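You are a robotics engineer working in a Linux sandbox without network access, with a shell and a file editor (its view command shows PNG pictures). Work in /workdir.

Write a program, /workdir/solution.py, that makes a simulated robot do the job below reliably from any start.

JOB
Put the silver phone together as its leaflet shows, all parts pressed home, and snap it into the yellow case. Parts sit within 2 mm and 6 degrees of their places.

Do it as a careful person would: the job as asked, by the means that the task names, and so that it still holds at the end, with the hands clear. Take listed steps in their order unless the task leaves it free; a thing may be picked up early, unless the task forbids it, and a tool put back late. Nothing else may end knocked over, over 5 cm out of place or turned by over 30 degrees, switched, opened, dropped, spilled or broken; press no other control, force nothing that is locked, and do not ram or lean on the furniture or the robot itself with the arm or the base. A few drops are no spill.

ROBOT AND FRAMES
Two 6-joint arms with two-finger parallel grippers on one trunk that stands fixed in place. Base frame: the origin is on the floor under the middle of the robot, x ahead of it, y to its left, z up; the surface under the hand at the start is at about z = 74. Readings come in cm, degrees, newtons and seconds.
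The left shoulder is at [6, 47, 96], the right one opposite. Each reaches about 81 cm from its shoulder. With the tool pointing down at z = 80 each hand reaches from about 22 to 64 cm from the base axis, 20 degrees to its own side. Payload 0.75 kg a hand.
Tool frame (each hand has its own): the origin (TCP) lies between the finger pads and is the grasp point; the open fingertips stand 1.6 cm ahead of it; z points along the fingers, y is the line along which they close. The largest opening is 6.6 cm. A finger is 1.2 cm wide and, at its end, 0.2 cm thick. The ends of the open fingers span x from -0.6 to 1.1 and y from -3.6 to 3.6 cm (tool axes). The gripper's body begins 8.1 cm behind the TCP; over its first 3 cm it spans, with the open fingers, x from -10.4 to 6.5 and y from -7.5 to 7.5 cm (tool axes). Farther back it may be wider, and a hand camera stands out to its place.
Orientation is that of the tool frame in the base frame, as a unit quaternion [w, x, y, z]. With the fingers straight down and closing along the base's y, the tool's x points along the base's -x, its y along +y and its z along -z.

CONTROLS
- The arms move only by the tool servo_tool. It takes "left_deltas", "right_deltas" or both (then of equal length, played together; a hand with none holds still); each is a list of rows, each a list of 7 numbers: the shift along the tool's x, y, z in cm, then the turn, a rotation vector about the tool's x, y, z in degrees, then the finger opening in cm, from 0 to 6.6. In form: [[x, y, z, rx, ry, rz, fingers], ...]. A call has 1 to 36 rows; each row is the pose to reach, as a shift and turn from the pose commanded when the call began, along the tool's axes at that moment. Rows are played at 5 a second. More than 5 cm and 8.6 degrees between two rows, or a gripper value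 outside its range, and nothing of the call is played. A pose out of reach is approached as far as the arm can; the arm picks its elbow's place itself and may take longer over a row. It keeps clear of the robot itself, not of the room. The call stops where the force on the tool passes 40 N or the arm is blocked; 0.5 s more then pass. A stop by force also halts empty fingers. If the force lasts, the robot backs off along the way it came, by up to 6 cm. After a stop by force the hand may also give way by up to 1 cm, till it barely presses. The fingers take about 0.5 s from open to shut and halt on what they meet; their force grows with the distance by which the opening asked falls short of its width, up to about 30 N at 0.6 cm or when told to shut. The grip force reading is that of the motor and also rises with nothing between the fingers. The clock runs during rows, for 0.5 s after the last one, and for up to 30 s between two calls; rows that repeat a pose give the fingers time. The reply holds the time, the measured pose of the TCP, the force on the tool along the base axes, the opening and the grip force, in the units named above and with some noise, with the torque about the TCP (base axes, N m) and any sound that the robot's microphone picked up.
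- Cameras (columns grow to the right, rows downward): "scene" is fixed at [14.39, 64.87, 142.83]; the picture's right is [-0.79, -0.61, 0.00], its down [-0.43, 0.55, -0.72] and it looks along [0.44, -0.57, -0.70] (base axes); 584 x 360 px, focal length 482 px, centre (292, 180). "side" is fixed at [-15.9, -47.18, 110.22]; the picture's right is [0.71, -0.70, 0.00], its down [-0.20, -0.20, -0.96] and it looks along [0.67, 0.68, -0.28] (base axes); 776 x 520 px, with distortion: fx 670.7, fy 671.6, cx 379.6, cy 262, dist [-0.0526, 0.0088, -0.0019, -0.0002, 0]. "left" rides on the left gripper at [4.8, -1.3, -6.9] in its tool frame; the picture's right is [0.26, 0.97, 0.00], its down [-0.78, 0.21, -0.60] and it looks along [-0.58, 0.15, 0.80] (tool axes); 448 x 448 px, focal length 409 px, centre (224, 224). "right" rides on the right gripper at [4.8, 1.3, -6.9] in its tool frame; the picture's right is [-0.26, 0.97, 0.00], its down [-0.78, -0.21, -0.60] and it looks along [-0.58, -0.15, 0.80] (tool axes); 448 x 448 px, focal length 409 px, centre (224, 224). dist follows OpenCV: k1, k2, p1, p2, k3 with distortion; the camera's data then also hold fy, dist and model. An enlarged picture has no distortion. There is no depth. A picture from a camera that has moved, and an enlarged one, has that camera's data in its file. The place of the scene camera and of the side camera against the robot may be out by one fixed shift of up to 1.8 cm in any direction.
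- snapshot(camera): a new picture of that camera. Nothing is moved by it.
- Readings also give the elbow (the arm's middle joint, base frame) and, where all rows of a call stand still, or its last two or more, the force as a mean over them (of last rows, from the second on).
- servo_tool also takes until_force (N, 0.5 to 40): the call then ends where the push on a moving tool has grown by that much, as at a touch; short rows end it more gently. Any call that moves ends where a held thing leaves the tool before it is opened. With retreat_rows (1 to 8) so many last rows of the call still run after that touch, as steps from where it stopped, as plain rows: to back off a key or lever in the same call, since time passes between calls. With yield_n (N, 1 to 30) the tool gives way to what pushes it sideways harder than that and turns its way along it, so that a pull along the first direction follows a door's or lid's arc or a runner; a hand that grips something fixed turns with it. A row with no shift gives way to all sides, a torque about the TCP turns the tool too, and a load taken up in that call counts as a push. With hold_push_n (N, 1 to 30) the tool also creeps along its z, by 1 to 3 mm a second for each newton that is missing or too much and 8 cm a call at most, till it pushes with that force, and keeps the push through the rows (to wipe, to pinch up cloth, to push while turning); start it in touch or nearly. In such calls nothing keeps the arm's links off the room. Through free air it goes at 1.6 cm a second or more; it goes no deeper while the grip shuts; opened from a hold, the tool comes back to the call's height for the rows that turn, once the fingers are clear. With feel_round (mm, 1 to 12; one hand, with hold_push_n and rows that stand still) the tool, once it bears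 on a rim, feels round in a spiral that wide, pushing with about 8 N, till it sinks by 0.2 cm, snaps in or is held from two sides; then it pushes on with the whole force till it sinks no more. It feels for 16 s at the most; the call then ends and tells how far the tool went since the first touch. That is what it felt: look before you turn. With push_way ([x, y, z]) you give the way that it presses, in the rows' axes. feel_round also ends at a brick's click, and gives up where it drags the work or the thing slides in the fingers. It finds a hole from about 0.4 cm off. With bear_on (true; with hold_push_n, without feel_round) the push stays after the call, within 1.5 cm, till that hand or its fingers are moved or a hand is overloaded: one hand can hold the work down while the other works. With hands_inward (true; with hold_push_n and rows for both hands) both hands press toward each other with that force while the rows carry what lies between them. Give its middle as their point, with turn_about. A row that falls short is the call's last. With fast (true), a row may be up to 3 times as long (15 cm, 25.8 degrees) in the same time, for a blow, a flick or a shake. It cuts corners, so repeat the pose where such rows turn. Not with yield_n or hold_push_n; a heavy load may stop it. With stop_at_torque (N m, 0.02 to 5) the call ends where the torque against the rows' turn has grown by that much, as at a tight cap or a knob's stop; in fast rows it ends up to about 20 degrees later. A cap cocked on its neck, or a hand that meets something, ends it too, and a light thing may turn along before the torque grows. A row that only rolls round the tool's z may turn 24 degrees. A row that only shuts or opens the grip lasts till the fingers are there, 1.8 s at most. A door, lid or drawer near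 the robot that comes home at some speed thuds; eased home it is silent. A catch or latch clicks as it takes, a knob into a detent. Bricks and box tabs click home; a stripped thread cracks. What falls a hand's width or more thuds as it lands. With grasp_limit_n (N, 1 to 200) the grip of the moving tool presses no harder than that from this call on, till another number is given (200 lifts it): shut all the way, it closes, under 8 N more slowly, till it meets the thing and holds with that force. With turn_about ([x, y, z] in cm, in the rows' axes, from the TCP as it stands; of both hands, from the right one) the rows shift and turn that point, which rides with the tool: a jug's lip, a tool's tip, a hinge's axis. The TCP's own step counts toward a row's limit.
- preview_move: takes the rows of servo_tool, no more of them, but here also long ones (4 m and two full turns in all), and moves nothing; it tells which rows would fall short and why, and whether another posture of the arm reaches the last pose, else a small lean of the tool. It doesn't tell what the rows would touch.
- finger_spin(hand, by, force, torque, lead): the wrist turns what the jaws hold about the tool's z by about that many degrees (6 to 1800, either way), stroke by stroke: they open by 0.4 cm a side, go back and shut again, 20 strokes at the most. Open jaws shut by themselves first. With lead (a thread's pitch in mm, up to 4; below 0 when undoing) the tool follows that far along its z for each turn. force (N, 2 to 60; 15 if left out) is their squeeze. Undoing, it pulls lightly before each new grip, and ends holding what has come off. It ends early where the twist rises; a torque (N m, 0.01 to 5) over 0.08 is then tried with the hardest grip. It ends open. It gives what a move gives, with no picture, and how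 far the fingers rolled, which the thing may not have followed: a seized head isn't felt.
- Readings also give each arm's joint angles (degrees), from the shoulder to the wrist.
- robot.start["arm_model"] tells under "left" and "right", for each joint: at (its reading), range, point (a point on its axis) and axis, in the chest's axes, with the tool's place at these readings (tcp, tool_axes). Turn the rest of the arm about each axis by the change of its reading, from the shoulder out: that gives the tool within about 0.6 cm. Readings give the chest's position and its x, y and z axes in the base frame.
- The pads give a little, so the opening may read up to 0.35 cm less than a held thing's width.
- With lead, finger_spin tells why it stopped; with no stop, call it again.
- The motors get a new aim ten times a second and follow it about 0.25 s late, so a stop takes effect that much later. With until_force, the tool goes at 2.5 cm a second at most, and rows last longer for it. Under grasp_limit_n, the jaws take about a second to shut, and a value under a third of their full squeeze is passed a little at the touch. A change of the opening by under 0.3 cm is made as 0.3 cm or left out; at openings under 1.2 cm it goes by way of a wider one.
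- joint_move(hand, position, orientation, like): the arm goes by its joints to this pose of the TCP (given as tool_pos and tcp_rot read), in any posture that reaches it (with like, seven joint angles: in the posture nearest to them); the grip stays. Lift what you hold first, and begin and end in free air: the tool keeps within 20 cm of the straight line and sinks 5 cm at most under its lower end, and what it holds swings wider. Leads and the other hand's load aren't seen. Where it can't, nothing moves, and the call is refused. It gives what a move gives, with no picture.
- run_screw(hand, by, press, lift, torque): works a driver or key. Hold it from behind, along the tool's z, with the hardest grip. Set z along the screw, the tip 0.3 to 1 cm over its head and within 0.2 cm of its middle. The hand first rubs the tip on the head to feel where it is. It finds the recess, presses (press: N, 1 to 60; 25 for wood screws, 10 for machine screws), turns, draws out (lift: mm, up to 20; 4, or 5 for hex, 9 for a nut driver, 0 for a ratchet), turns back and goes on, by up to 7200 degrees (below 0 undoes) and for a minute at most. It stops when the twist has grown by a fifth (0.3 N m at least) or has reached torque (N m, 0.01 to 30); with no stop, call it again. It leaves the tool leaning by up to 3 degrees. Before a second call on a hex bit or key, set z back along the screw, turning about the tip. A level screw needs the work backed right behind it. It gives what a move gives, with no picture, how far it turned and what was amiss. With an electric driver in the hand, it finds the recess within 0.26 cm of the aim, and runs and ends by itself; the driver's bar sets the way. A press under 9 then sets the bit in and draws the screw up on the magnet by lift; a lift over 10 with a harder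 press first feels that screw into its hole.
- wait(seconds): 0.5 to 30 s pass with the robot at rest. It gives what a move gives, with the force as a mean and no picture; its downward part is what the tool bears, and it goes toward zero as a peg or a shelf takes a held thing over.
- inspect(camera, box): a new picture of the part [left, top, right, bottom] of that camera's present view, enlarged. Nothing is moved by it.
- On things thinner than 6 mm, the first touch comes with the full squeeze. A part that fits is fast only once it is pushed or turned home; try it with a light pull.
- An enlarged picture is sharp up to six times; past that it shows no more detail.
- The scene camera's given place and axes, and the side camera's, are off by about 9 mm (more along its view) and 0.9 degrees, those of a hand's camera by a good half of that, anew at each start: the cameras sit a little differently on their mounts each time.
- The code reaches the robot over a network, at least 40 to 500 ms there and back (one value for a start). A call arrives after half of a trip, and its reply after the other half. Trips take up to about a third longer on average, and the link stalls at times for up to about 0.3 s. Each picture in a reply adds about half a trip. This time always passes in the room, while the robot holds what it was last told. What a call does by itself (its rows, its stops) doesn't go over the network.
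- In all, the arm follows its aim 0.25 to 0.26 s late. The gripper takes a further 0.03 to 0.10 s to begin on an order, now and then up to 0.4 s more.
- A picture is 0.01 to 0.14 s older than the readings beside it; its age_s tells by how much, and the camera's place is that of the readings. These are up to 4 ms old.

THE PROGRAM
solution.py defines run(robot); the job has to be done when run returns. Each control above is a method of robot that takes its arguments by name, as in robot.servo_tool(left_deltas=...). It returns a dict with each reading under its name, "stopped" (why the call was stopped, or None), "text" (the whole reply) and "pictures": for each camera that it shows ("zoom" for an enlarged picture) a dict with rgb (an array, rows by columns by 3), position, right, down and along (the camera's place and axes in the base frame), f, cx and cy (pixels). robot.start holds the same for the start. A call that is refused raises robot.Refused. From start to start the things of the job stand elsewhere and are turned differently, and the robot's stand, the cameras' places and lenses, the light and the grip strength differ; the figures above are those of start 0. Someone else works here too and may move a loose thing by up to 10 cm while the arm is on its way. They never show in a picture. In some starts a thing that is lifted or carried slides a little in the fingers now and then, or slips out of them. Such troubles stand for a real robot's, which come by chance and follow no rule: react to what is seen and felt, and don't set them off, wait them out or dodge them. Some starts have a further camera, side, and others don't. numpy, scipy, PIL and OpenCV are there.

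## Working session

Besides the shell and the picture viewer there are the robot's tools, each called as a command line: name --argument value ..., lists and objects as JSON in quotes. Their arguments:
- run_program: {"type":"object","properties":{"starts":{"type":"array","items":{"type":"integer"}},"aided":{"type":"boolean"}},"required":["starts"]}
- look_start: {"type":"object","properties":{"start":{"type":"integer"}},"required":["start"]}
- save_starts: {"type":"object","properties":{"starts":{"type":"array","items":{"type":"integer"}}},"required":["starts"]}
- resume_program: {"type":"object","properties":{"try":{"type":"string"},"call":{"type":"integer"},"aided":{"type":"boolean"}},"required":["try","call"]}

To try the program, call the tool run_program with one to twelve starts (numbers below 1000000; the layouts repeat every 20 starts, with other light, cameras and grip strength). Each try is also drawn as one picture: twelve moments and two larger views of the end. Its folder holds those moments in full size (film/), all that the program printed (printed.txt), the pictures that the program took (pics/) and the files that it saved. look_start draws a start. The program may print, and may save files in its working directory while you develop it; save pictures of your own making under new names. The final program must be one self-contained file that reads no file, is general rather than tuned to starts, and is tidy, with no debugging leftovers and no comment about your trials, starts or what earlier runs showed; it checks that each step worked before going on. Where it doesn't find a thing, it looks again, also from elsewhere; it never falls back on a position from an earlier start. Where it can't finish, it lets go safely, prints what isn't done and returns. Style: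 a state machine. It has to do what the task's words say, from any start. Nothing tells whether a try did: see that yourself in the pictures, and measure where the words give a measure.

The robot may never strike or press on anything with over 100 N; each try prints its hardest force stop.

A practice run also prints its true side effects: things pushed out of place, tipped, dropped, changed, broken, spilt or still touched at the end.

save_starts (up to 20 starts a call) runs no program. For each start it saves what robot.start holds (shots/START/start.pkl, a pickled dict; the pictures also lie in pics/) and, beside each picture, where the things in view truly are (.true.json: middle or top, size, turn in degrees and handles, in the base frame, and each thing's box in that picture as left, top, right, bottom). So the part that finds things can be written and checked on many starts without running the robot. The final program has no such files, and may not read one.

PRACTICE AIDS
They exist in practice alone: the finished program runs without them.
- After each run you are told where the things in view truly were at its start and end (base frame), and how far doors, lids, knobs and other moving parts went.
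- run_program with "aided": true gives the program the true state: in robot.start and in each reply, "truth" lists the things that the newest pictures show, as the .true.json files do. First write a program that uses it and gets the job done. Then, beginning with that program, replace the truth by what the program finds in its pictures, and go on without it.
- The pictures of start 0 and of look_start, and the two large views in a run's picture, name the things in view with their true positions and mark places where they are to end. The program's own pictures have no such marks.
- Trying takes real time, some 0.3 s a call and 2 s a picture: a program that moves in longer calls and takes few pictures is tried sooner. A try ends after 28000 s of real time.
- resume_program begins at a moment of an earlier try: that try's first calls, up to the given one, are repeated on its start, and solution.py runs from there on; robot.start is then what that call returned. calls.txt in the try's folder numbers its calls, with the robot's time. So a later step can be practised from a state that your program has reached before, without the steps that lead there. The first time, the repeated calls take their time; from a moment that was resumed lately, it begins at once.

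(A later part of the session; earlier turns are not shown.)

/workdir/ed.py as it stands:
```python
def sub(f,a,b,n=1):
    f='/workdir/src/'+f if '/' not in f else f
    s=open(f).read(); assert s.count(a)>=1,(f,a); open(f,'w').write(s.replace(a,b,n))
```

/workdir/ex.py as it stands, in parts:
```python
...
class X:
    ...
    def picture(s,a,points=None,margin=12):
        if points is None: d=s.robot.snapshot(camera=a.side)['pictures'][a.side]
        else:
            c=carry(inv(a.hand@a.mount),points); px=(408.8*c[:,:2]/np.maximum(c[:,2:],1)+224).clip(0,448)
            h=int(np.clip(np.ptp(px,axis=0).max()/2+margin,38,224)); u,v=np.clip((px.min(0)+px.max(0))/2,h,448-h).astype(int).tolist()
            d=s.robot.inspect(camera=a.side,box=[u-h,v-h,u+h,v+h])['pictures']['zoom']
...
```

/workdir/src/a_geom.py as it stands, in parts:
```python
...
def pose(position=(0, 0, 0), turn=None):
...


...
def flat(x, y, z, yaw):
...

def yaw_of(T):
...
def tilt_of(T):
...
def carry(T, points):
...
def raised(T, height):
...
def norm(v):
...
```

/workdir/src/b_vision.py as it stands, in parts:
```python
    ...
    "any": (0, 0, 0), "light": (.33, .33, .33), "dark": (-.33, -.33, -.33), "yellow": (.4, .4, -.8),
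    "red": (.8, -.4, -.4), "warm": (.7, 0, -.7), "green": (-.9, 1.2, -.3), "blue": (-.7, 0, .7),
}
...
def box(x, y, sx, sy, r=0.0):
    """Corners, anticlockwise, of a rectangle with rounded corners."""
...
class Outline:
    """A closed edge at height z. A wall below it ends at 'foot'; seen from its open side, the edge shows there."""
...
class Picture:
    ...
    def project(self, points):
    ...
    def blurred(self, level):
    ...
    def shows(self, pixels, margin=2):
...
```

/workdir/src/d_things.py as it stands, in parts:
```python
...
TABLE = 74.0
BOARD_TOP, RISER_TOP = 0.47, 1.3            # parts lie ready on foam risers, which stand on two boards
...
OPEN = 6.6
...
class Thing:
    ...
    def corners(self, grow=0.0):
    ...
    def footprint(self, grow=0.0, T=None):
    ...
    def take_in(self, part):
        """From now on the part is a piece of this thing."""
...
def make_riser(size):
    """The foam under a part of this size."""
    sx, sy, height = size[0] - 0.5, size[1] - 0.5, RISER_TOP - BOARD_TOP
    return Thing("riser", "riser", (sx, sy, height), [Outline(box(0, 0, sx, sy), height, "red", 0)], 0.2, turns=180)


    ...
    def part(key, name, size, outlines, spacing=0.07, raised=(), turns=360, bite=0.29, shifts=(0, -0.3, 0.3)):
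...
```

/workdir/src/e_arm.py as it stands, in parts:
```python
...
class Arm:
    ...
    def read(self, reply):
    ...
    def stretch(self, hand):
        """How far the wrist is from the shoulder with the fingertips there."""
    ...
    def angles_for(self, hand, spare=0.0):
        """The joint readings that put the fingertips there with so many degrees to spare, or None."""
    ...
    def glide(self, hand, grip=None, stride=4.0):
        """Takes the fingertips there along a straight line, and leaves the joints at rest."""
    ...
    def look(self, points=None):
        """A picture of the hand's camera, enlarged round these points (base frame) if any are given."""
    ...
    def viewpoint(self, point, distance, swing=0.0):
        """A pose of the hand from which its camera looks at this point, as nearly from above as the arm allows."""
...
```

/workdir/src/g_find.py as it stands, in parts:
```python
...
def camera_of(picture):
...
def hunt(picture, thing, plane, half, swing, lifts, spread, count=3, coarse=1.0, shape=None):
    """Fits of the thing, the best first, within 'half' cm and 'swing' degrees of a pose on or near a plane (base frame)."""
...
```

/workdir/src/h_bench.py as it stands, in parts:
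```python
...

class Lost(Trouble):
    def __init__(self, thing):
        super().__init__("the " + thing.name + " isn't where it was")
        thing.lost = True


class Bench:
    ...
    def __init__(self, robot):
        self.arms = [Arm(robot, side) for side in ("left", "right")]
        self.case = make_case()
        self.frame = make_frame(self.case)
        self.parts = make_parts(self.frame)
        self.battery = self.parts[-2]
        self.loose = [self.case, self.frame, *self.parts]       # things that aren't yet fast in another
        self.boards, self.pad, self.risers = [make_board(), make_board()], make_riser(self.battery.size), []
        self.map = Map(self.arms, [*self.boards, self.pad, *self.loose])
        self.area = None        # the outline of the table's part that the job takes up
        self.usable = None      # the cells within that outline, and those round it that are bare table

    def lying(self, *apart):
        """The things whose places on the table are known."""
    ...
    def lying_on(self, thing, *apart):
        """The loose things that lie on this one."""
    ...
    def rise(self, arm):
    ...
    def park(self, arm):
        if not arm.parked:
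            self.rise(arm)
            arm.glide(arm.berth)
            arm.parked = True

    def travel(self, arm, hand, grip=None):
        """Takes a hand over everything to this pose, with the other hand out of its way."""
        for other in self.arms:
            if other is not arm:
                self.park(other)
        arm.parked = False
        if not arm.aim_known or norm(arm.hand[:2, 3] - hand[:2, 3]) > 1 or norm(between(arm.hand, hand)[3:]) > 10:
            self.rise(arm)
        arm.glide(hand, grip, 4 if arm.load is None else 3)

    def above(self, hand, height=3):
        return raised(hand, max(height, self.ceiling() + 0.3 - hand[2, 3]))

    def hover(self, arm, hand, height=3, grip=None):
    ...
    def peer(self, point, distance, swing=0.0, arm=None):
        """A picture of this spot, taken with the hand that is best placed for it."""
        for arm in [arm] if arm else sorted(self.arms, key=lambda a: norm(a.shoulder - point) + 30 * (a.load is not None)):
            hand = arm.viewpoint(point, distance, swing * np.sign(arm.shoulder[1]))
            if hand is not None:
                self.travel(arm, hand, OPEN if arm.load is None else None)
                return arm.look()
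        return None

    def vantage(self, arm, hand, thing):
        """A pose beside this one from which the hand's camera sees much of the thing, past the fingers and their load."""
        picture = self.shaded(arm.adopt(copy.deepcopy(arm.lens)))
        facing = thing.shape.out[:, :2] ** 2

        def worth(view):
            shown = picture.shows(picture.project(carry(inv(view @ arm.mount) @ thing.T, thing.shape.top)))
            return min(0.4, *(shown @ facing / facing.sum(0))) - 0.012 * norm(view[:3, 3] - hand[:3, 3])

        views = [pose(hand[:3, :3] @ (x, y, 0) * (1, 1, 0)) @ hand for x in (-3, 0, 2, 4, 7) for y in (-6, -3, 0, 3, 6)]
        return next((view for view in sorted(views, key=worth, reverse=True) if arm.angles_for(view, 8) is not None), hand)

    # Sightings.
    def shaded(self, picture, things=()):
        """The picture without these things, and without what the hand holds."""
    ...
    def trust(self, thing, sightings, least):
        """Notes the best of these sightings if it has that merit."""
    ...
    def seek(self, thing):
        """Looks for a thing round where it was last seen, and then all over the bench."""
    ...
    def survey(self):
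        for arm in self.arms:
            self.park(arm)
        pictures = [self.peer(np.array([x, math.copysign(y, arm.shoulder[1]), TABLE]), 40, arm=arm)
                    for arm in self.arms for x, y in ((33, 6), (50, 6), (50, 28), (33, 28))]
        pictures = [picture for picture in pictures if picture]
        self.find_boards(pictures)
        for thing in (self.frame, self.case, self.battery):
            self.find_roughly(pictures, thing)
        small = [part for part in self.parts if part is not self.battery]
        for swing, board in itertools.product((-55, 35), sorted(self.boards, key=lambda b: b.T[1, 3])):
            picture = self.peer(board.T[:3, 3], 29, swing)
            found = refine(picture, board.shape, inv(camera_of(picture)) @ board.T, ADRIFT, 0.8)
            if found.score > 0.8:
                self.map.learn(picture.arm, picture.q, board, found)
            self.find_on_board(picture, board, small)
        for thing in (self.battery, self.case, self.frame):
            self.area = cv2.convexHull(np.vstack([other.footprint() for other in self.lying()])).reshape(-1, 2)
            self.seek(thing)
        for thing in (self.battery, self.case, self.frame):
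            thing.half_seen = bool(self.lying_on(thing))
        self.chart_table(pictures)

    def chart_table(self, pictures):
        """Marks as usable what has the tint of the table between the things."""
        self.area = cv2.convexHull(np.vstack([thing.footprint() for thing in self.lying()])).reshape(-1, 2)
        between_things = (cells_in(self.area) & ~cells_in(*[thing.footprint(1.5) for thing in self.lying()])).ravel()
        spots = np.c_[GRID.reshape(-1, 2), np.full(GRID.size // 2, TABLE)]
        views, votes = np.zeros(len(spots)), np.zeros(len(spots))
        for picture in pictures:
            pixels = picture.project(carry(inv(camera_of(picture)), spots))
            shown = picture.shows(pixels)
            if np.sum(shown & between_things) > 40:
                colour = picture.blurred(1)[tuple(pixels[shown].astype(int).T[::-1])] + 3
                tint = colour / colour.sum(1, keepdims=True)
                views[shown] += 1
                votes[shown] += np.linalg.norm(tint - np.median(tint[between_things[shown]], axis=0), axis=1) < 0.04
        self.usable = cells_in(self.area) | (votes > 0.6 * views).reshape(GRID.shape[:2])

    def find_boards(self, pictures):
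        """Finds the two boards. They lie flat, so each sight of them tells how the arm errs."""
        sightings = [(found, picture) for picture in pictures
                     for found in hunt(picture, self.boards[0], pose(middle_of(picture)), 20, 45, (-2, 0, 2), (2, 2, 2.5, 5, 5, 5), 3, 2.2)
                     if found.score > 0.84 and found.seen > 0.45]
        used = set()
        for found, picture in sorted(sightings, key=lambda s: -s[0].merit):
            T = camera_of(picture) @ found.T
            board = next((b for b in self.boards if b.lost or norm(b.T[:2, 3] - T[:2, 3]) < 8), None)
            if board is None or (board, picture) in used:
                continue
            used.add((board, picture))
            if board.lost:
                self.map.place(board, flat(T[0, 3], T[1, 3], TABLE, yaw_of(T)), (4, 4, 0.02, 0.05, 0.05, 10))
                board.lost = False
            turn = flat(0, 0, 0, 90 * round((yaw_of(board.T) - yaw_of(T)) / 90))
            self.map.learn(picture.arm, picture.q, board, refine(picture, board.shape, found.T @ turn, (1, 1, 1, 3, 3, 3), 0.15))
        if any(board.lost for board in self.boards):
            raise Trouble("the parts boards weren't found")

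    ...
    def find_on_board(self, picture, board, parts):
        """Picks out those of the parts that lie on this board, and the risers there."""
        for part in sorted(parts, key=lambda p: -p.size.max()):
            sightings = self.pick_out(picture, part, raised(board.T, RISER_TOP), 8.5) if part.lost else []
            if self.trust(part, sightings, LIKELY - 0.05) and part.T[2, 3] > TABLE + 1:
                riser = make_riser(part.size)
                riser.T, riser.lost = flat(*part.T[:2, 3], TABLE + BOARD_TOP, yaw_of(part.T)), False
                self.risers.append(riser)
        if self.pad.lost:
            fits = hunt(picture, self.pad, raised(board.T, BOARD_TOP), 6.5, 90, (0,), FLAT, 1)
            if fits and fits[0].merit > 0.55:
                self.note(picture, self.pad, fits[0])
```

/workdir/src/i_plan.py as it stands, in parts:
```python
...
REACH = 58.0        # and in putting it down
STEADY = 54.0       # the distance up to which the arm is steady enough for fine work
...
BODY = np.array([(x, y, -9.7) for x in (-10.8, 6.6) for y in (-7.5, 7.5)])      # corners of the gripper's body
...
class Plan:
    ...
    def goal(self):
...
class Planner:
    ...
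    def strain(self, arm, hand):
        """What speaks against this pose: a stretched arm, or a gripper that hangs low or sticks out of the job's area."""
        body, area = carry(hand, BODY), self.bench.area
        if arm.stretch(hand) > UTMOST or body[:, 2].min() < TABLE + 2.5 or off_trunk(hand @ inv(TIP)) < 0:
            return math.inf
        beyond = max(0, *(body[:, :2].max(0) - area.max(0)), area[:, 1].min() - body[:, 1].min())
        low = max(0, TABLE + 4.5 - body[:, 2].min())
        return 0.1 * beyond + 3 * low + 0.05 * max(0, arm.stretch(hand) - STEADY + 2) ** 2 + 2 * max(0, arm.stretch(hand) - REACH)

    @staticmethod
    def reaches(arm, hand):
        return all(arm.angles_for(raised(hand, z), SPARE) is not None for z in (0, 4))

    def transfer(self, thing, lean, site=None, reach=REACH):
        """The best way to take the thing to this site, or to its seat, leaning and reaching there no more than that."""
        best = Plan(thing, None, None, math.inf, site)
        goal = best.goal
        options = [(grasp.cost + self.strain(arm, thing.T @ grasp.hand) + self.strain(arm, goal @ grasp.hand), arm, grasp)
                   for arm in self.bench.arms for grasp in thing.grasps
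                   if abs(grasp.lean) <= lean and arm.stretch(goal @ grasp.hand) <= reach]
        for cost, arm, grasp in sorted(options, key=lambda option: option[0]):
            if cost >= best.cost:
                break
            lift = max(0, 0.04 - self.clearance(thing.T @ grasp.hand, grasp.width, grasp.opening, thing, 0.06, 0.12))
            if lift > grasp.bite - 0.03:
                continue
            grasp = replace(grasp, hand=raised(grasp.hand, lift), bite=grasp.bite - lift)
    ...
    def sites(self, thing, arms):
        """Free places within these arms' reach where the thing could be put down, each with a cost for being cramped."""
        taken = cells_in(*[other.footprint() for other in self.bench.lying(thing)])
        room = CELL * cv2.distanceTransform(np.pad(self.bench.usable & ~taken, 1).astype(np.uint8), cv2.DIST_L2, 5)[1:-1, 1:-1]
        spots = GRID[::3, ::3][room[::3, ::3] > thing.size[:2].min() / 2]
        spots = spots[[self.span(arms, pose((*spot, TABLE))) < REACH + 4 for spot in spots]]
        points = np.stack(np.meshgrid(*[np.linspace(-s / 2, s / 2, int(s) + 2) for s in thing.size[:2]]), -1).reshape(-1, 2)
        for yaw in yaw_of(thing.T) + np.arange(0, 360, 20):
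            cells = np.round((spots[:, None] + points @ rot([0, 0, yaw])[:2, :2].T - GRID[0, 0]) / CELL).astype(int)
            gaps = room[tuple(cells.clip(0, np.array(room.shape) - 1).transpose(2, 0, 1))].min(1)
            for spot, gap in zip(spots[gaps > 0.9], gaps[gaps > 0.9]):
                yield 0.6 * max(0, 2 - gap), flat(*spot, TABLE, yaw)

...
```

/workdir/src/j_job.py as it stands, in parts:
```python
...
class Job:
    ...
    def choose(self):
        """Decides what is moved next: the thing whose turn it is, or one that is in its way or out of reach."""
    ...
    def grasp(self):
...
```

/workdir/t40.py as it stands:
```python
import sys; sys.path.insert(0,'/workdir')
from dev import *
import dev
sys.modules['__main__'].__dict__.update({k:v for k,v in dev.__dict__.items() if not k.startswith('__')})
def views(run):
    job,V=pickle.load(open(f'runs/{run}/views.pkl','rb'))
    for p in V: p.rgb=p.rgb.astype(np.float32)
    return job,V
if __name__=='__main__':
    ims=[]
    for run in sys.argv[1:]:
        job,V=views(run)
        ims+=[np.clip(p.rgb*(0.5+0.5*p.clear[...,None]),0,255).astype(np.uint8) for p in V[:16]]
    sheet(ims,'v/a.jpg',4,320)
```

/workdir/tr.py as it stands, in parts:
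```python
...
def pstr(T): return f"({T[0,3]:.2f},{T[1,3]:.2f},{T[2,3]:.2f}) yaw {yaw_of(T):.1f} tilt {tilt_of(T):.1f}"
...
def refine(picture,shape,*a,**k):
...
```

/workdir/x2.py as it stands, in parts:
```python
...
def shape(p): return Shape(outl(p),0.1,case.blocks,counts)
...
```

View /workdir/v/a.png

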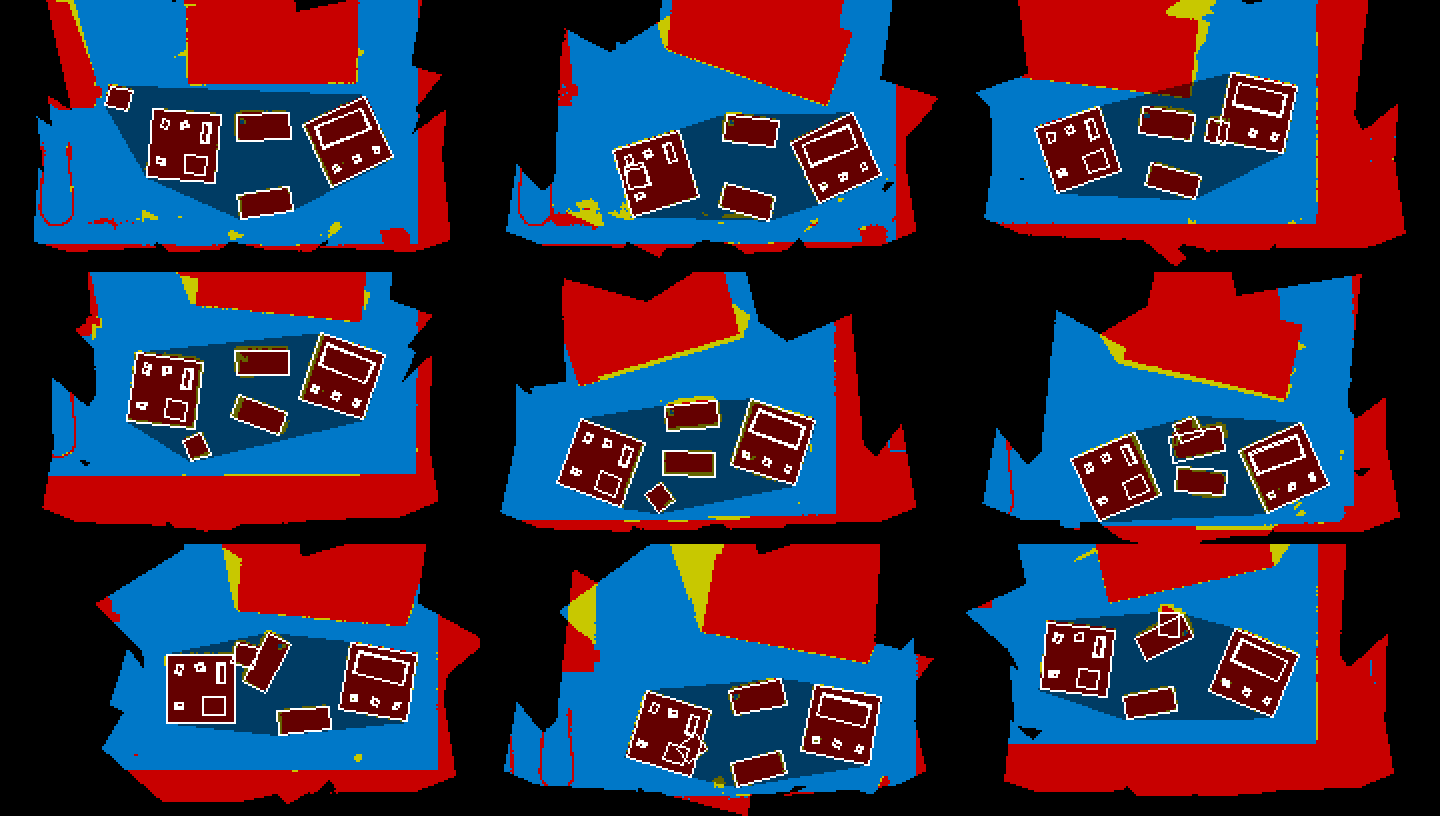

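View /workdir/v/b.png

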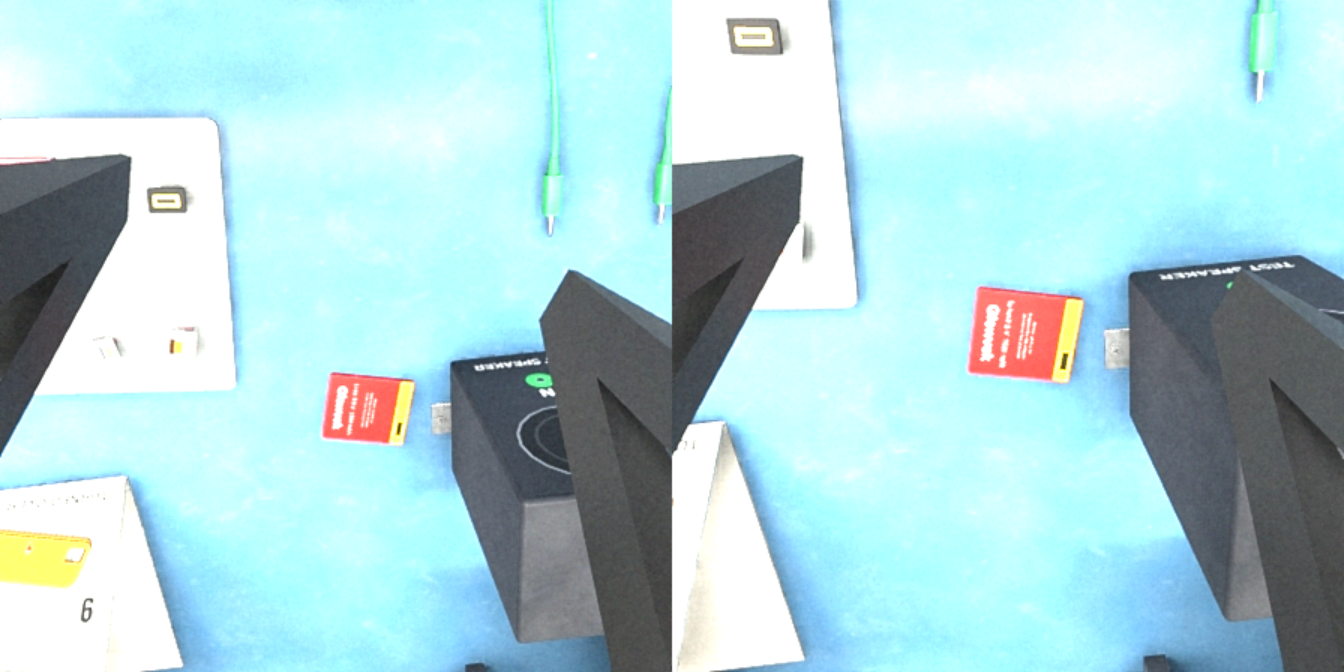

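```bash
cd /workdir && cat > t42.py <<'E'
from t40 import *
job,V=views('055_start50'); b=job.bench
print([ (t.key,t.lost,None if t.T is None else t.T[:3,3].round(2)) for t in [b.pad,*b.risers,b.battery]])
print(yaw_of(b.battery.T),tilt_of(b.battery.T),b.battery.half_seen,[t.key for t in b.lying_on(b.battery)])
ims=[]
for k in (9,11,12):
    p=V[k]; im=p.rgb.astype(np.uint8).copy(); im=cv2.resize(im,None,fx=2,fy=2)
    for t in b.lying():
        px=p.project(carry(inv(camera_of(p))@t.T,t.corners()[4:]))
        cv2.polylines(im,[np.round(px*2).astype(np.int32)],True,(0,255,0) if t.key!='riser' else (255,0,255))
    ims.append(im[150:750,150:750])
cv2.imwrite('v/a.jpg',np.hstack(ims)[:,:,::-1])
E
python3 t42.py; grep -n "battery" runs/055_start50/log.txt | head
```

```text
[('riser', False, array([35.31, 20.29, 74.47])), ('riser', False, array([ 43.25, -27.69,  74.47])), ('riser', False, array([ 35.48, -31.2 ,  74.47])), ('riser', False, array([ 33.18, -26.19,  74.47])), ('riser', False, array([41.46, 12.21, 74.47])), ('riser', False, array([30.72, 19.92, 74.47])), ('riser', False, array([41.28, 17.74, 74.47])), ('battery', False, array([35.89, 20.57, 74.46]))]
13.598235907738989 0.03504901619530745 False []
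11:  [58] see battery s0.96 v1.00 (35.89,20.54,74.33) yaw 13.5 tilt 0.6 moved [-0.02 -0.1   0.02 -1.32 -2.1  -0.31] true [35.8, 20.2] z[74.5, 74.9] yaw 13.0 tilt 0
```

View /workdir/v/a.jpg

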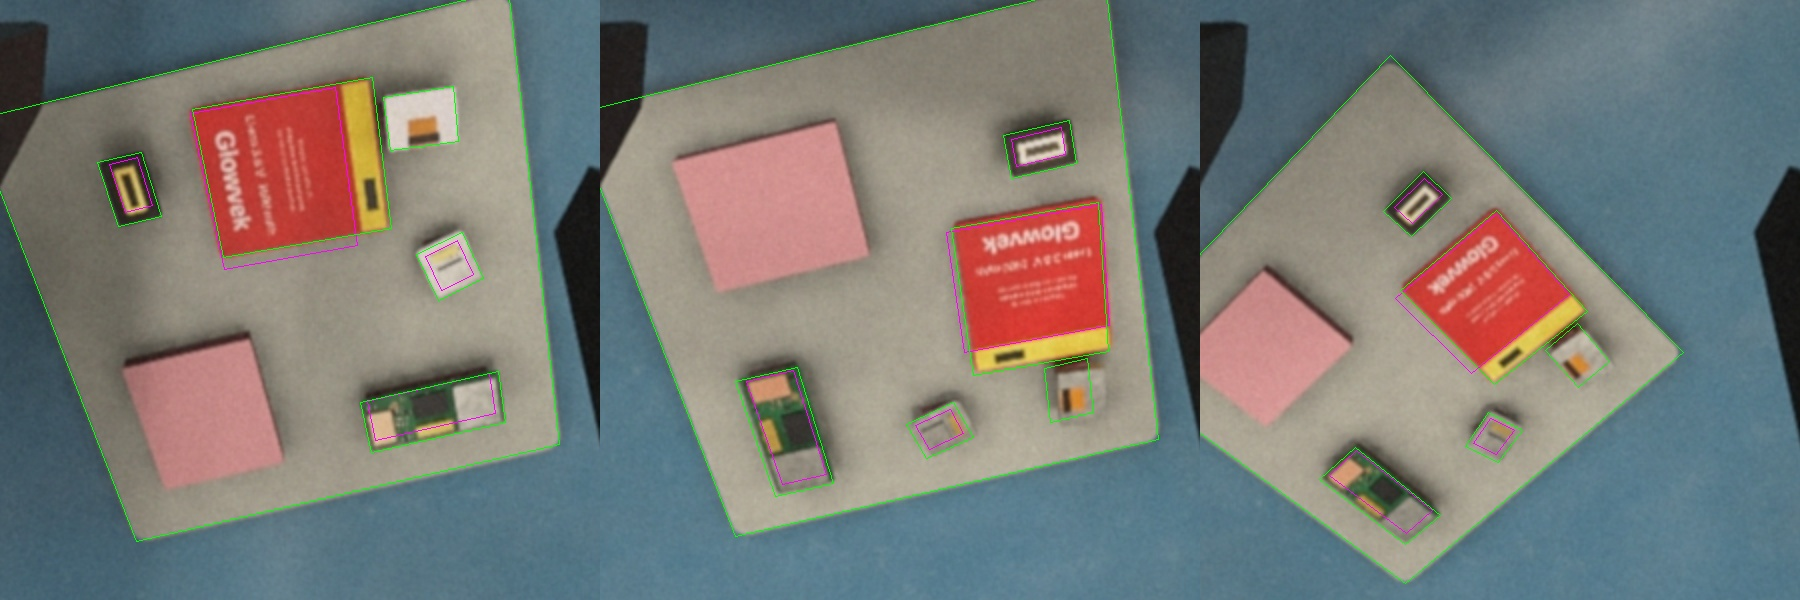

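```bash
cd /workdir && cat > t43.py <<'E'
from t40 import *
for run in sorted(glob.glob('runs/055_*')):
    job,V=views(run[5:]); b=job.bench
    print(run[-2:],'pad',None if b.pad.lost else (inv(min(b.boards,key=lambda x:-x.T[1,3]).T)@b.pad.T)[:2,3].round(1),len(b.risers),' '.join(f'{t.key[:3]}:{t.T[2,3]:.2f}{"" if t.level else "~"}' if not t.lost else t.key+':LOST' for t in b.parts))
E
python3 t43.py; grep -h "see \(camera\|motor\)" runs/055_start50/log.txt | cut -c1-150
```

```text
40 pad [-4.2 -3.2] 6 log:75.30 shi:75.30 ear:75.30 cam:74.65~ charger:LOST mot:75.30 spe:75.30 bat:74.41~ scr:75.30
42 pad [-4.2 -3.3] 8 log:75.31 shi:75.30 ear:75.30 cam:75.30 cha:75.30 mot:75.30 spe:75.30 bat:74.90~ scr:75.29
44 pad [-4.2 -3.2] 8 log:75.30 shi:75.30 ear:75.30 cam:75.30 cha:75.30 mot:75.30 spe:75.30 bat:74.50~ scr:75.30
45 pad [-4.2 -3.2] 8 log:75.30 shi:75.30 ear:75.30 cam:75.02~ cha:75.30 mot:75.30 spe:75.30 bat:73.99 scr:75.30
49 pad [-4.2 -3.3] 7 log:75.30 shi:75.30 ear:75.30 cam:74.75~ cha:75.30 mot:75.30 spe:75.30 bat:74.00 scr:75.30
50 pad [0.3 4.5] 6 log:75.30 shi:75.30 ear:75.30 cam:74.43~ cha:75.30 mot:74.97~ spe:75.30 bat:74.46 scr:75.31
51 pad [-4.2 -3.2] 8 log:75.30 shi:75.29 ear:75.40~ cam:75.29 cha:75.30 mot:75.30 spe:75.30 bat:74.34~ scr:75.30
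52 pad [-4.2 -3.3] 8 log:75.30 shi:75.30 ear:75.30 cam:75.30 cha:75.30 mot:75.30 spe:75.30 bat:74.00 scr:75.30
53 pad [-4.2 -3.3] 7 log:75.30 shi:75.30 ear:75.30 cam:74.73~ cha:75.30 mot:75.30 spe:75.30 bat:75.12~ scr:75.30
56 pad [-4.2 -3.2] 7 log:75.29 shi:74.48 ear:75.30 cam:75.30 cha:75.30 mot:75.30 spe:75.30 bat:74.72~ scr:75.30
  [41] see motor s1.00 v1.00 (37.88,-36.16,74.96) yaw 14.4 tilt 7.6  true [37.3, -36.5] z[75.3, 75.7] yaw 14.0 tilt 0
  [47] see camera s0.88 v1.00 (39.81,22.46,74.42) yaw -77.4 tilt 10.5  true [39.6, 22.2] z[75.3, 75.7] yaw -79.0 tilt 0
```

```bash
cd /workdir && cat > src/h0_chart.py <<'E'


# ---------------------------------------------------------------- the table, and what else stands on it

CELL = 0.5      # the pitch of a grid over the table
GRID = np.mgrid[12:80:CELL, -60:60:CELL].transpose(1, 2, 0)
TALL = 20.0             # how high a strange thing is taken to stand
LEAFLET_SLOPE = 1.3     # the leaflet is a white card that leans back
BERTHS = {0: 4, 1: 1.5, 2: 0.3, 3.5: 0.05}      # the cost of each point of a hand that comes within so many cm of them
HULL = np.array([(x, y * side, z) for side in (1, -1) for x, y, z in [(0, 3.6, 0), (0, 6, -5), (6.5, 2, -8.5)] + [
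    (x, y, z) for z in (-9.7, -15) for x, y in [(6.5, 3), (2.5, 8), (-2.5, 8), (-6.2, 3), (-10.8, 2), (0, 4)]]])


def cells_in(*outlines):
    cells = np.zeros(GRID.shape[:2], np.uint8)
    for outline in outlines:
        cv2.fillConvexPoly(cells, np.round((outline - GRID[0, 0])[:, ::-1] / CELL * 16).astype(np.int32), 1, shift=4)
    return cells > 0


def at_spots(values, spots):
    cells = np.round((spots - GRID[0, 0]) / CELL).astype(int).clip(0, np.array(GRID.shape[:2]) - 1)
    return values[cells[..., 0], cells[..., 1]]


def reshaped(values, how, radius):
    size = 2 * round(radius / CELL) + 1
    kernel = cv2.getStructuringElement(cv2.MORPH_ELLIPSE, (size, size))
    return cv2.morphologyEx(values.astype(np.float32), how, kernel).astype(values.dtype)


class Chart:
    """Where the pictures have shown the table to be bare, the job's own things apart, and how high other things may stand."""

    def __init__(self):
        self.bare = np.zeros(GRID.shape[:2], bool)      # at the last look
        self.low = self.bare.copy()                     # at any look
        self.shade = np.zeros(GRID.shape[:2])           # brightness against the table's; 0 where it hasn't been seen
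        self.skylines = {}

    def note(self, picture, things):
        own = cells_in(*[thing.footprint(1.2) for thing in things])
        area = cells_in(cv2.convexHull(np.vstack([thing.footprint(5) for thing in things])).reshape(-1, 2))
        spots = np.dstack([GRID, np.full(own.shape, TABLE)]).reshape(-1, 3)
        pixels = picture.project(carry(inv(camera_of(picture)), spots))
        shown = picture.shows(pixels).reshape(own.shape)
        if np.sum(shown & area & ~own) < 100:
            return
        colour = picture.blurred(1)[tuple(pixels[shown.ravel()].astype(int).T[::-1])] + 3
        table = np.median(colour[(area & ~own)[shown]], axis=0)
        self.shade[shown] = colour.sum(1) / table.sum()
        self.bare[shown] = np.linalg.norm(colour / colour.sum(1, keepdims=True) - table / table.sum(), axis=1) < 0.06
        self.bare |= own
        self.low |= self.bare

        strange = reshaped((self.shade > 0) & ~self.low & (np.cumsum(self.low, axis=0) > 4), cv2.MORPH_OPEN, 1)
        leaflet = strange & reshaped(strange & (self.shade > 1.3), cv2.MORPH_CLOSE, 6)
        tall = reshaped(strange & ~leaflet, cv2.MORPH_OPEN, 1)
        tall |= reshaped(tall, cv2.MORPH_DILATE, 6) & (self.shade == 0)
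        heights = np.maximum(TALL * tall, LEAFLET_SLOPE * CELL * np.cumsum(leaflet, axis=0) * leaflet)
        self.skylines = {berth: reshaped(heights, cv2.MORPH_DILATE, berth) for berth in BERTHS}

    def crowding(self, hand):
        """The cost of bringing a hand this near to things that stand high."""
        points = carry(hand, HULL)
        heights = np.maximum(points[:, 2] - TABLE, 1.5)
        return sum(BERTHS[berth] * np.sum(heights < at_spots(skyline, points[:, :2])) for berth, skyline in self.skylines.items())
E
mv src/h0_chart.py src/h_chart.py; mv src/h_bench.py src/hb_bench.py; ls src; cat ed.py
```

```text
a_geom.py
b_vision.py
c_fingers.py
d_things.py
e_arm.py
f_map.py
g_find.py
h_chart.py
hb_bench.py
i_plan.py
j_job.py
def sub(f,a,b,n=1):
    f='/workdir/src/'+f if '/' not in f else f
    s=open(f).read(); assert s.count(a)>=1,(f,a); open(f,'w').write(s.replace(a,b,n))
```

```bash
cd /workdir && mv src/j_job.py src/k_job.py && mv src/i_plan.py src/j_plan.py && mv src/hb_bench.py src/i_bench.py && python3 - <<'E'
from ed import sub
sub('b_vision.py','"blue": (-.7, 0, .7),','"blue": (-.7, 0, .7), "pink": (.6, -.2, .7),')
sub('d_things.py','Outline(box(0, 0, sx, sy), height, "red", 0)','Outline(box(0, 0, sx, sy), height, "pink")')
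s=open('src/i_bench.py').read()
a=s.index('CELL = 0.5'); b=s.index('class Lost')
s=s[:a]+'\n\n'+s[b:]
a=s.index('    def chart_table'); b=s.index('    def find_boards')
s=s[:a]+s[b:]
open('src/i_bench.py','w').write(s)
sub('i_bench.py','''        self.area = None        # the outline of the table's part that the job takes up
        self.usable = None      # the cells within that outline, and those round it that are bare table
''','''        self.chart = Chart()
        self.area = None        # the outline of the table's part that the job takes up
''')
sub('i_bench.py','''            self.rise(arm)
        arm.glide(hand, grip, 4 if arm.load is None else 3)
''','''            self.rise(arm)
            for end in (arm.hand, hand):
                detour = self.room_to_turn(arm, end)
                if detour is not end:
                    arm.glide(detour, stride=3)
        arm.glide(hand, grip, 4 if arm.load is None else 3)

    def room_to_turn(self, arm, hand):
        """This pose, or one nearer to the middle of the bench if a turn of the hand could strike something there."""
        for shift in range(0, 16, 2):
            if all(self.chart.crowding(hand @ flat(0, 0, 0, turn)) < 1 for turn in range(0, 360, 45)):
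                break
            way = self.area.mean(0) - hand[:2, 3]
            moved = pose((*2 * way / norm(way), 0)) @ hand
            hand = hand if arm.angles_for(moved, 4) is None else moved
        return hand
''')
sub('i_bench.py','''            self.rise(arm)
            arm.glide(arm.berth)
''','''            self.rise(arm)
            arm.glide(self.room_to_turn(arm, raised(arm.hand, 0)) if False else arm.berth)
''') if False else None
sub('i_bench.py','''        if not arm.parked:
            self.rise(arm)
            arm.glide(arm.berth)
            arm.parked = True

    def travel(self, arm, hand, grip=None):
        """Takes a hand over everything to this pose, with the other hand out of its way."""
        for other in self.arms:
            if other is not arm:
                self.park(other)
        arm.parked = False
''','''        if not arm.parked:
            self.move(arm, arm.berth)
            arm.parked = True

    def travel(self, arm, hand, grip=None):
        """Takes a hand to this pose, with the other hand out of its way."""
        for other in self.arms:
            if other is not arm:
                self.park(other)
        self.move(arm, hand, grip)

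    def move(self, arm, hand, grip=None):
        """Takes a hand to this pose, over what lies on the table and round what stands high."""
        arm.parked = False
''')
sub('i_bench.py','''            hand = arm.viewpoint(point, distance, swing * np.sign(arm.shoulder[1]))
            if hand is not None:
                self.travel(arm, hand, OPEN if arm.load is None else None)
                return arm.look()
        return None
''','''            for farther in (0, 5, 10):
                hand = arm.viewpoint(point, distance + farther, swing * np.sign(arm.shoulder[1]))
                if hand is not None and self.chart.crowding(hand) < 0.5:
                    self.travel(arm, hand, OPEN if arm.load is None else None)
                    picture = arm.look()
                    if self.area is not None:
                        self.chart.note(self.shaded(picture), self.lying())
                    return picture
        return None
''')
sub('i_bench.py','''if arm.angles_for(view, 8) is not None), hand)''','''
                     if arm.angles_for(view, 8) is not None and self.chart.crowding(view) < 0.5), hand)''')
s=open('src/i_bench.py').read().replace('reverse=True) \n','reverse=True)\n'); open('src/i_bench.py','w').write(s)
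sub('i_bench.py','''        small = [part for part in self.parts if part is not self.battery]
''','''        self.take_stock(pictures)
        small = [part for part in self.parts if part is not self.battery]
''')
sub('i_bench.py','''        for thing in (self.battery, self.case, self.frame):
            self.area = cv2.convexHull(np.vstack([other.footprint() for other in self.lying()])).reshape(-1, 2)
            self.seek(thing)
''','''        for thing in (self.battery, self.case, self.frame):
            self.seek(thing)
''')
sub('i_bench.py','''        self.chart_table(pictures)
''','''        self.take_stock(pictures)

    def take_stock(self, pictures):
        self.area = cv2.convexHull(np.vstack([thing.footprint() for thing in self.lying()])).reshape(-1, 2)
        for picture in pictures:
            self.chart.note(picture, self.lying())
''')
sub('i_bench.py','''            if self.trust(part, sightings, LIKELY - 0.05) and part.T[2, 3] > TABLE + 1:
''','''            sightings = [(zoom, self.on_riser(zoom, part, found)) for zoom, found in sightings]
            if self.trust(part, sightings, LIKELY - 0.05) and part.T[2, 3] > TABLE + 1:
''')
open('src/i_bench.py','a').write('''
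    @staticmethod
    def on_riser(picture, thing, found):
        """This fit of a thing, or one that has it flat on a riser if that is nearly as good."""
        camera = camera_of(picture)
        eye, T = camera[:3, 3], camera @ found.T
        spot = eye + (T[:3, 3] - eye) * (TABLE + RISER_TOP - eye[2]) / (T[2, 3] - eye[2])
        level = refine(picture, thing.shape, inv(camera) @ flat(*spot, yaw_of(T)), FLAT, 0.1)
        return level if level.merit > max(found.merit - 0.12, LIKELY - 0.05) else found
''')
sub('j_plan.py','''or a gripper that hangs low or sticks out of the job's area."""
        body, area = carry(hand, BODY), self.bench.area
''','''or a gripper that hangs low or comes near to something."""
        body = carry(hand, BODY)
''')
sub('j_plan.py','''        beyond = max(0, *(body[:, :2].max(0) - area.max(0)), area[:, 1].min() - body[:, 1].min())
        low = max(0, TABLE + 4.5 - body[:, 2].min())
        return 0.1 * beyond + 3 * low + 0.05 * max(0, arm.stretch(hand) - STEADY + 2) ** 2 + 2 * max(0, arm.stretch(hand) - REACH)
''','''        low, stretch = max(0, TABLE + 4.5 - body[:, 2].min()), arm.stretch(hand)
        return self.bench.chart.crowding(hand) + 3 * low + 0.05 * max(0, stretch - STEADY + 2) ** 2 + 2 * max(0, stretch - REACH)
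''')
sub('j_plan.py','''        room = CELL * cv2.distanceTransform(np.pad(self.bench.usable & ~taken, 1).astype(np.uint8), cv2.DIST_L2, 5)[1:-1, 1:-1]
''','''        free = reshaped(self.bench.chart.bare, cv2.MORPH_CLOSE, CELL) & ~taken
        room = CELL * cv2.distanceTransform(np.pad(free, 1).astype(np.uint8), cv2.DIST_L2, 5)[1:-1, 1:-1]
''')
sub('j_plan.py','''            cells = np.round((spots[:, None] + points @ rot([0, 0, yaw])[:2, :2].T - GRID[0, 0]) / CELL).astype(int)
            gaps = room[tuple(cells.clip(0, np.array(room.shape) - 1).transpose(2, 0, 1))].min(1)
''','''            gaps = at_spots(room, spots[:, None] + points @ rot([0, 0, yaw])[:2, :2].T).min(1)
''')
E
cat > t41.py <<'E'
from t40 import *
import tr
ims=[]
for run in sys.argv[1:]:
    job,V=views(run); b=job.bench; c=b.chart=Chart(); t0=time.time()
    b.pad.lost=True; f=[hunt(V[k],b.pad,raised(max(b.boards,key=lambda x:x.T[1,3]).T,BOARD_TOP),6.5,90,(0,),FLAT,1,shape=make_riser(b.battery.size).shape)[0] for k in (9,11)]
    print(run,[(round(x.merit,2),(inv(max(b.boards,key=lambda x:x.T[1,3]).T)@camera_of(V[k])@x.T)[:2,3].round(1)) for x,k in zip(f,(9,11))])
    t0=time.time()
    for p in V[:8]: c.note(p,b.boards)
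    for p in V[8:]+V[:8]: c.note(p,b.lying())
    im=np.zeros(GRID.shape[:2]+(3,),np.uint8); im[c.shade>0]=(90,90,90); im[c.low]=(200,200,0); im[c.bare]=(0,120,200); H=c.skylines[0]; im[H>0]=np.c_[80+np.minimum(H[H>0],20)*8,H[H>0]*0,(H[H>0]==TALL)*255]
    for t in b.lying(): cv2.polylines(im,[np.round((t.footprint()-GRID[0,0])[:,::-1]/CELL).astype(np.int32)],True,(255,255,255))
    ims.append(cv2.resize(im[::-1,::-1],None,fx=2,fy=2,interpolation=cv2.INTER_NEAREST))
print(time.time()-t0)
ims+=[ims[0]*0]*(-len(ims)%3)
cv2.imwrite('v/a.png',np.vstack([np.hstack(ims[k:k+3]) for k in range(0,len(ims),3)])[:,:,::-1])
E
python3 t41.py 055_start{49,50,40,45,52,42,44,53,56}
```

```text
055_start49 [(0.93, array([-4.2, -3.2])), (1.0, array([-4.2, -3.3]))]
055_start50 [(0.98, array([-4.2, -3.2])), (0.99, array([-4.3, -3.2]))]
055_start40 [(1.0, array([-4.2, -3.2])), (1.0, array([-4.3, -3.2]))]
055_start45 [(0.94, array([-4.2, -3.2])), (1.0, array([-4.2, -3.2]))]
055_start52 [(0.91, array([-4.2, -3.2])), (1.0, array([-4.2, -3.2]))]
055_start42 [(1.0, array([-4.2, -3.2])), (1.0, array([-4.3, -3.1]))]
055_start44 [(1.0, array([-4.2, -3.2])), (1.0, array([-4.3, -3.2]))]
055_start53 [(0.77, array([-4.2, -3.2])), (0.68, array([-4.3, -3.2]))]
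055_start56 [(0.98, array([-4.2, -3.1])), (1.0, array([-4.2, -3.2]))]
0.13698101043701172
```

View /workdir/v/a.png

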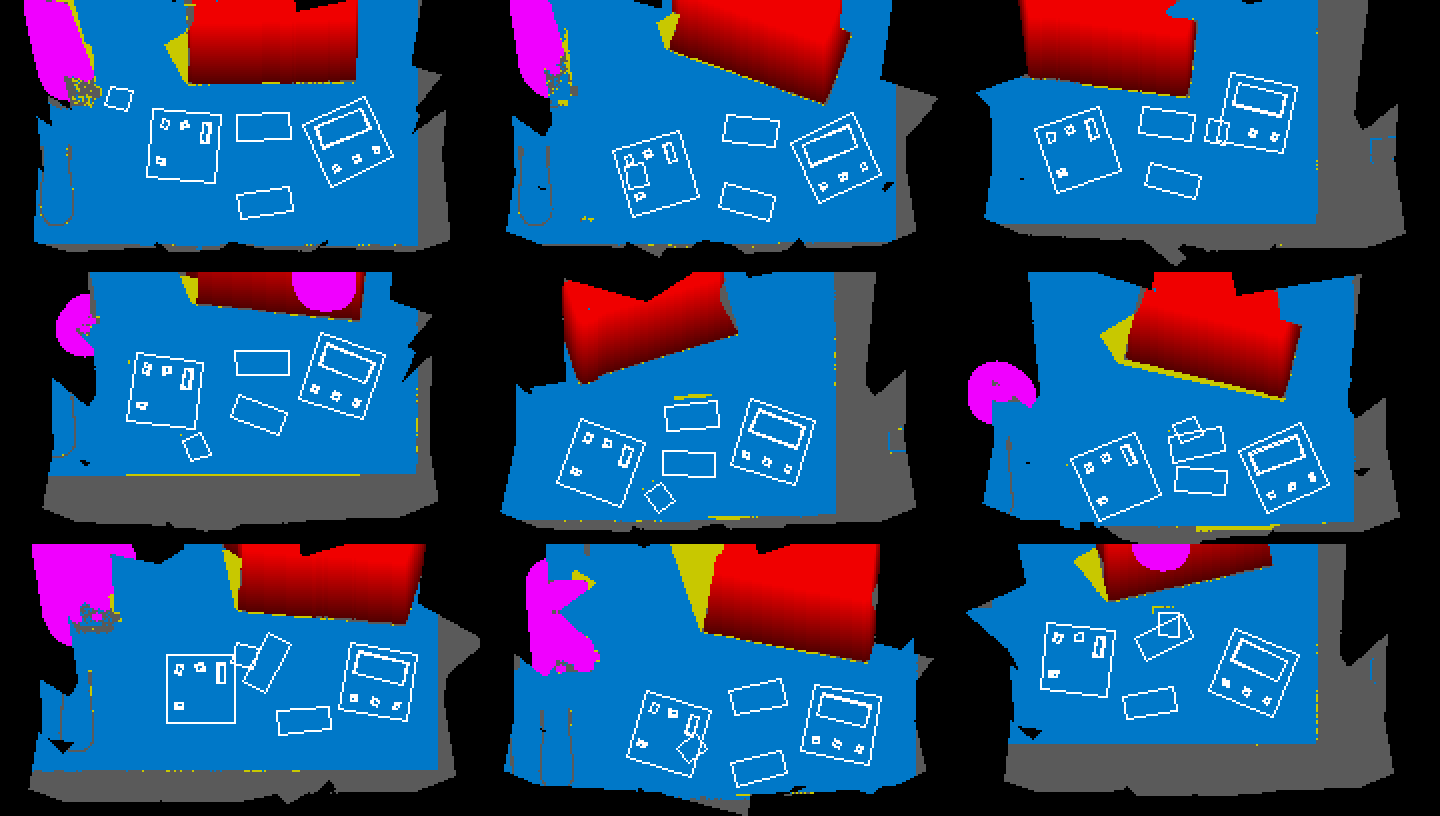

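```bash
cd /workdir && python3 - <<'E'
from ed import sub
sub('h_chart.py','''        self.bare |= own
''','''        self.bare = self.bare & (self.shade > 0.55) | own
''')
E
python3 t41.py 055_start{49,50,44} >/dev/null; cat > t44.py <<'E'
# offline: plan of each step as things lie after the survey
from t40 import *
import tr
for run in sys.argv[1:]:
    job,V=views(run); b=job.bench; c=b.chart=Chart(); p=job.planner
    for x in V[:8]: c.note(x,b.boards)
    for x in V[8:]+V[:8]: c.note(x,b.lying())
    if run.endswith('50'): b.pad.T=max(b.boards,key=lambda x:x.T[1,3]).T@pose((-4.2,-3.2,.47))
    print(run); t0=time.time()
    while job.steps and not job.steps[0].lost:
        for t in b.loose: t.half_seen=False
        try: Job.choose.plain(job)
        except Trouble as e: print('  TROUBLE',e); break
        q=job.plan; take,put=q.thing.T@q.grasp.hand,q.goal@q.grasp.hand
        if q.site is not None or q.cost>2.5 or c.crowding(take)+c.crowding(put)>0:
            print('  ',q.thing.key,q.arm.side,'turn',round(yaw_of(q.grasp.hand@DOWN)),'lean',q.grasp.lean,'bite %.2f cost %.1f crowd %.1f %.1f'%(q.grasp.bite,q.cost,c.crowding(take),c.crowding(put)),'detour %.0f %.0f'%tuple(norm(b.room_to_turn(q.arm,b.above(h))[:2,3]-h[:2,3]) for h in (take,put)),q.site is not None and tr.pstr(q.site))
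        q.thing.T=q.goal
        if q.site is None:
            t=job.steps.pop(0); t.base.take_in(t); b.loose.remove(t); job.seat_brought=False
        else: job.seat_brought=q.thing is job.steps[0].base
    print('   %.0f s'%(time.time()-t0))
E
python3 t44.py 055_start{49,50,40,45,52,42,44,51,53,56}
```

```text
055_start49
   frame right turn 0 lean 0 bite 0.43 cost 0.0 crowd 0.0 0.0 detour 0 0 (30.00,0.00,74.00) yaw -79.9 tilt 0.0
   battery left turn 180 lean 12 bite 0.32 cost 3.0 crowd 0.6 0.0 detour 4 0 False
   3 s
055_start50
   frame right turn 0 lean 0 bite 0.43 cost 0.0 crowd 0.0 0.0 detour 0 0 (30.00,-3.00,74.00) yaw -85.8 tilt 0.0
   camera left turn 90 lean 12 bite 0.18 cost 6.6 crowd 0.0 0.0 detour 0 0 False
   3 s
055_start40
   frame left turn 0 lean 0 bite 0.43 cost 0.0 crowd 0.0 0.0 detour 0 0 (30.00,0.00,74.00) yaw -86.5 tilt 0.0
   2 s
055_start45
   frame right turn 0 lean 12 bite 0.43 cost 0.7 crowd 0.0 0.0 detour 0 0 (33.00,-1.50,74.00) yaw -90.0 tilt 0.0
   logic left turn 90 lean -12 bite 0.29 cost 2.8 crowd 0.0 0.0 detour 0 0 False
   case right turn 90 lean -22 bite 0.42 cost 1.8 crowd 0.0 0.0 detour 0 0 (39.00,-16.50,74.00) yaw -89.7 tilt 0.0
   3 s
055_start52
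   2 s
055_start42
   frame right turn 0 lean 0 bite 0.43 cost 0.0 crowd 0.0 0.0 detour 0 0 (28.50,-3.00,74.00) yaw -73.7 tilt 0.0
   charger right turn 90 lean 12 bite 0.29 cost 3.9 crowd 0.0 0.0 detour 0 0 False
   3 s
055_start44
   frame right turn 0 lean 0 bite 0.43 cost 0.0 crowd 0.0 0.0 detour 0 0 (30.00,-1.50,74.00) yaw -84.0 tilt 0.0
   logic left turn 90 lean -12 bite 0.29 cost 3.5 crowd 0.0 0.0 detour 0 0 False
   case right turn 0 lean 0 bite 0.42 cost 0.4 crowd 0.0 0.0 detour 0 0 (40.50,-13.50,74.00) yaw 151.3 tilt 0.0
   battery right turn 0 lean -12 bite 0.32 cost 4.3 crowd 0.0 0.0 detour 0 0 False
   4 s
055_start51
   battery left turn 0 lean 0 bite 0.32 cost 0.2 crowd 0.0 0.0 detour 0 0 (48.00,21.00,74.00) yaw 0.6 tilt 0.0
   frame left turn 0 lean 0 bite 0.43 cost 0.0 crowd 0.0 0.0 detour 0 0 (30.00,4.50,74.00) yaw -92.0 tilt 0.0
   3 s
055_start53
   frame right turn 0 lean 0 bite 0.25 cost 7.2 crowd 0.0 0.0 detour 0 0 (30.00,-4.50,74.00) yaw -75.4 tilt 0.0
   3 s
055_start56
   frame left turn 0 lean 0 bite 0.43 cost 0.1 crowd 0.0 0.0 detour 0 0 (34.50,1.50,74.00) yaw -99.0 tilt 0.0
   shield left turn 0 lean 0 bite 0.25 cost 4.1 crowd 0.0 0.0 detour 0 0 False
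   frame left turn 0 lean 0 bite 0.43 cost 0.1 crowd 0.0 0.0 detour 0 0 (36.00,10.50,74.00) yaw -99.0 tilt 0.0
   battery left turn 0 lean -22 bite 0.27 cost 5.1 crowd 0.0 0.0 detour 0 0 False
   frame left turn 0 lean -12 bite 0.43 cost 1.1 crowd 0.0 0.0 detour 0 0 (34.50,-4.50,74.00) yaw -79.0 tilt 0.0
   case left turn 90 lean 12 bite 0.42 cost 1.3 crowd 0.0 0.0 detour 0 0 (40.50,13.50,74.00) yaw 116.7 tilt 0.0
   5 s
```

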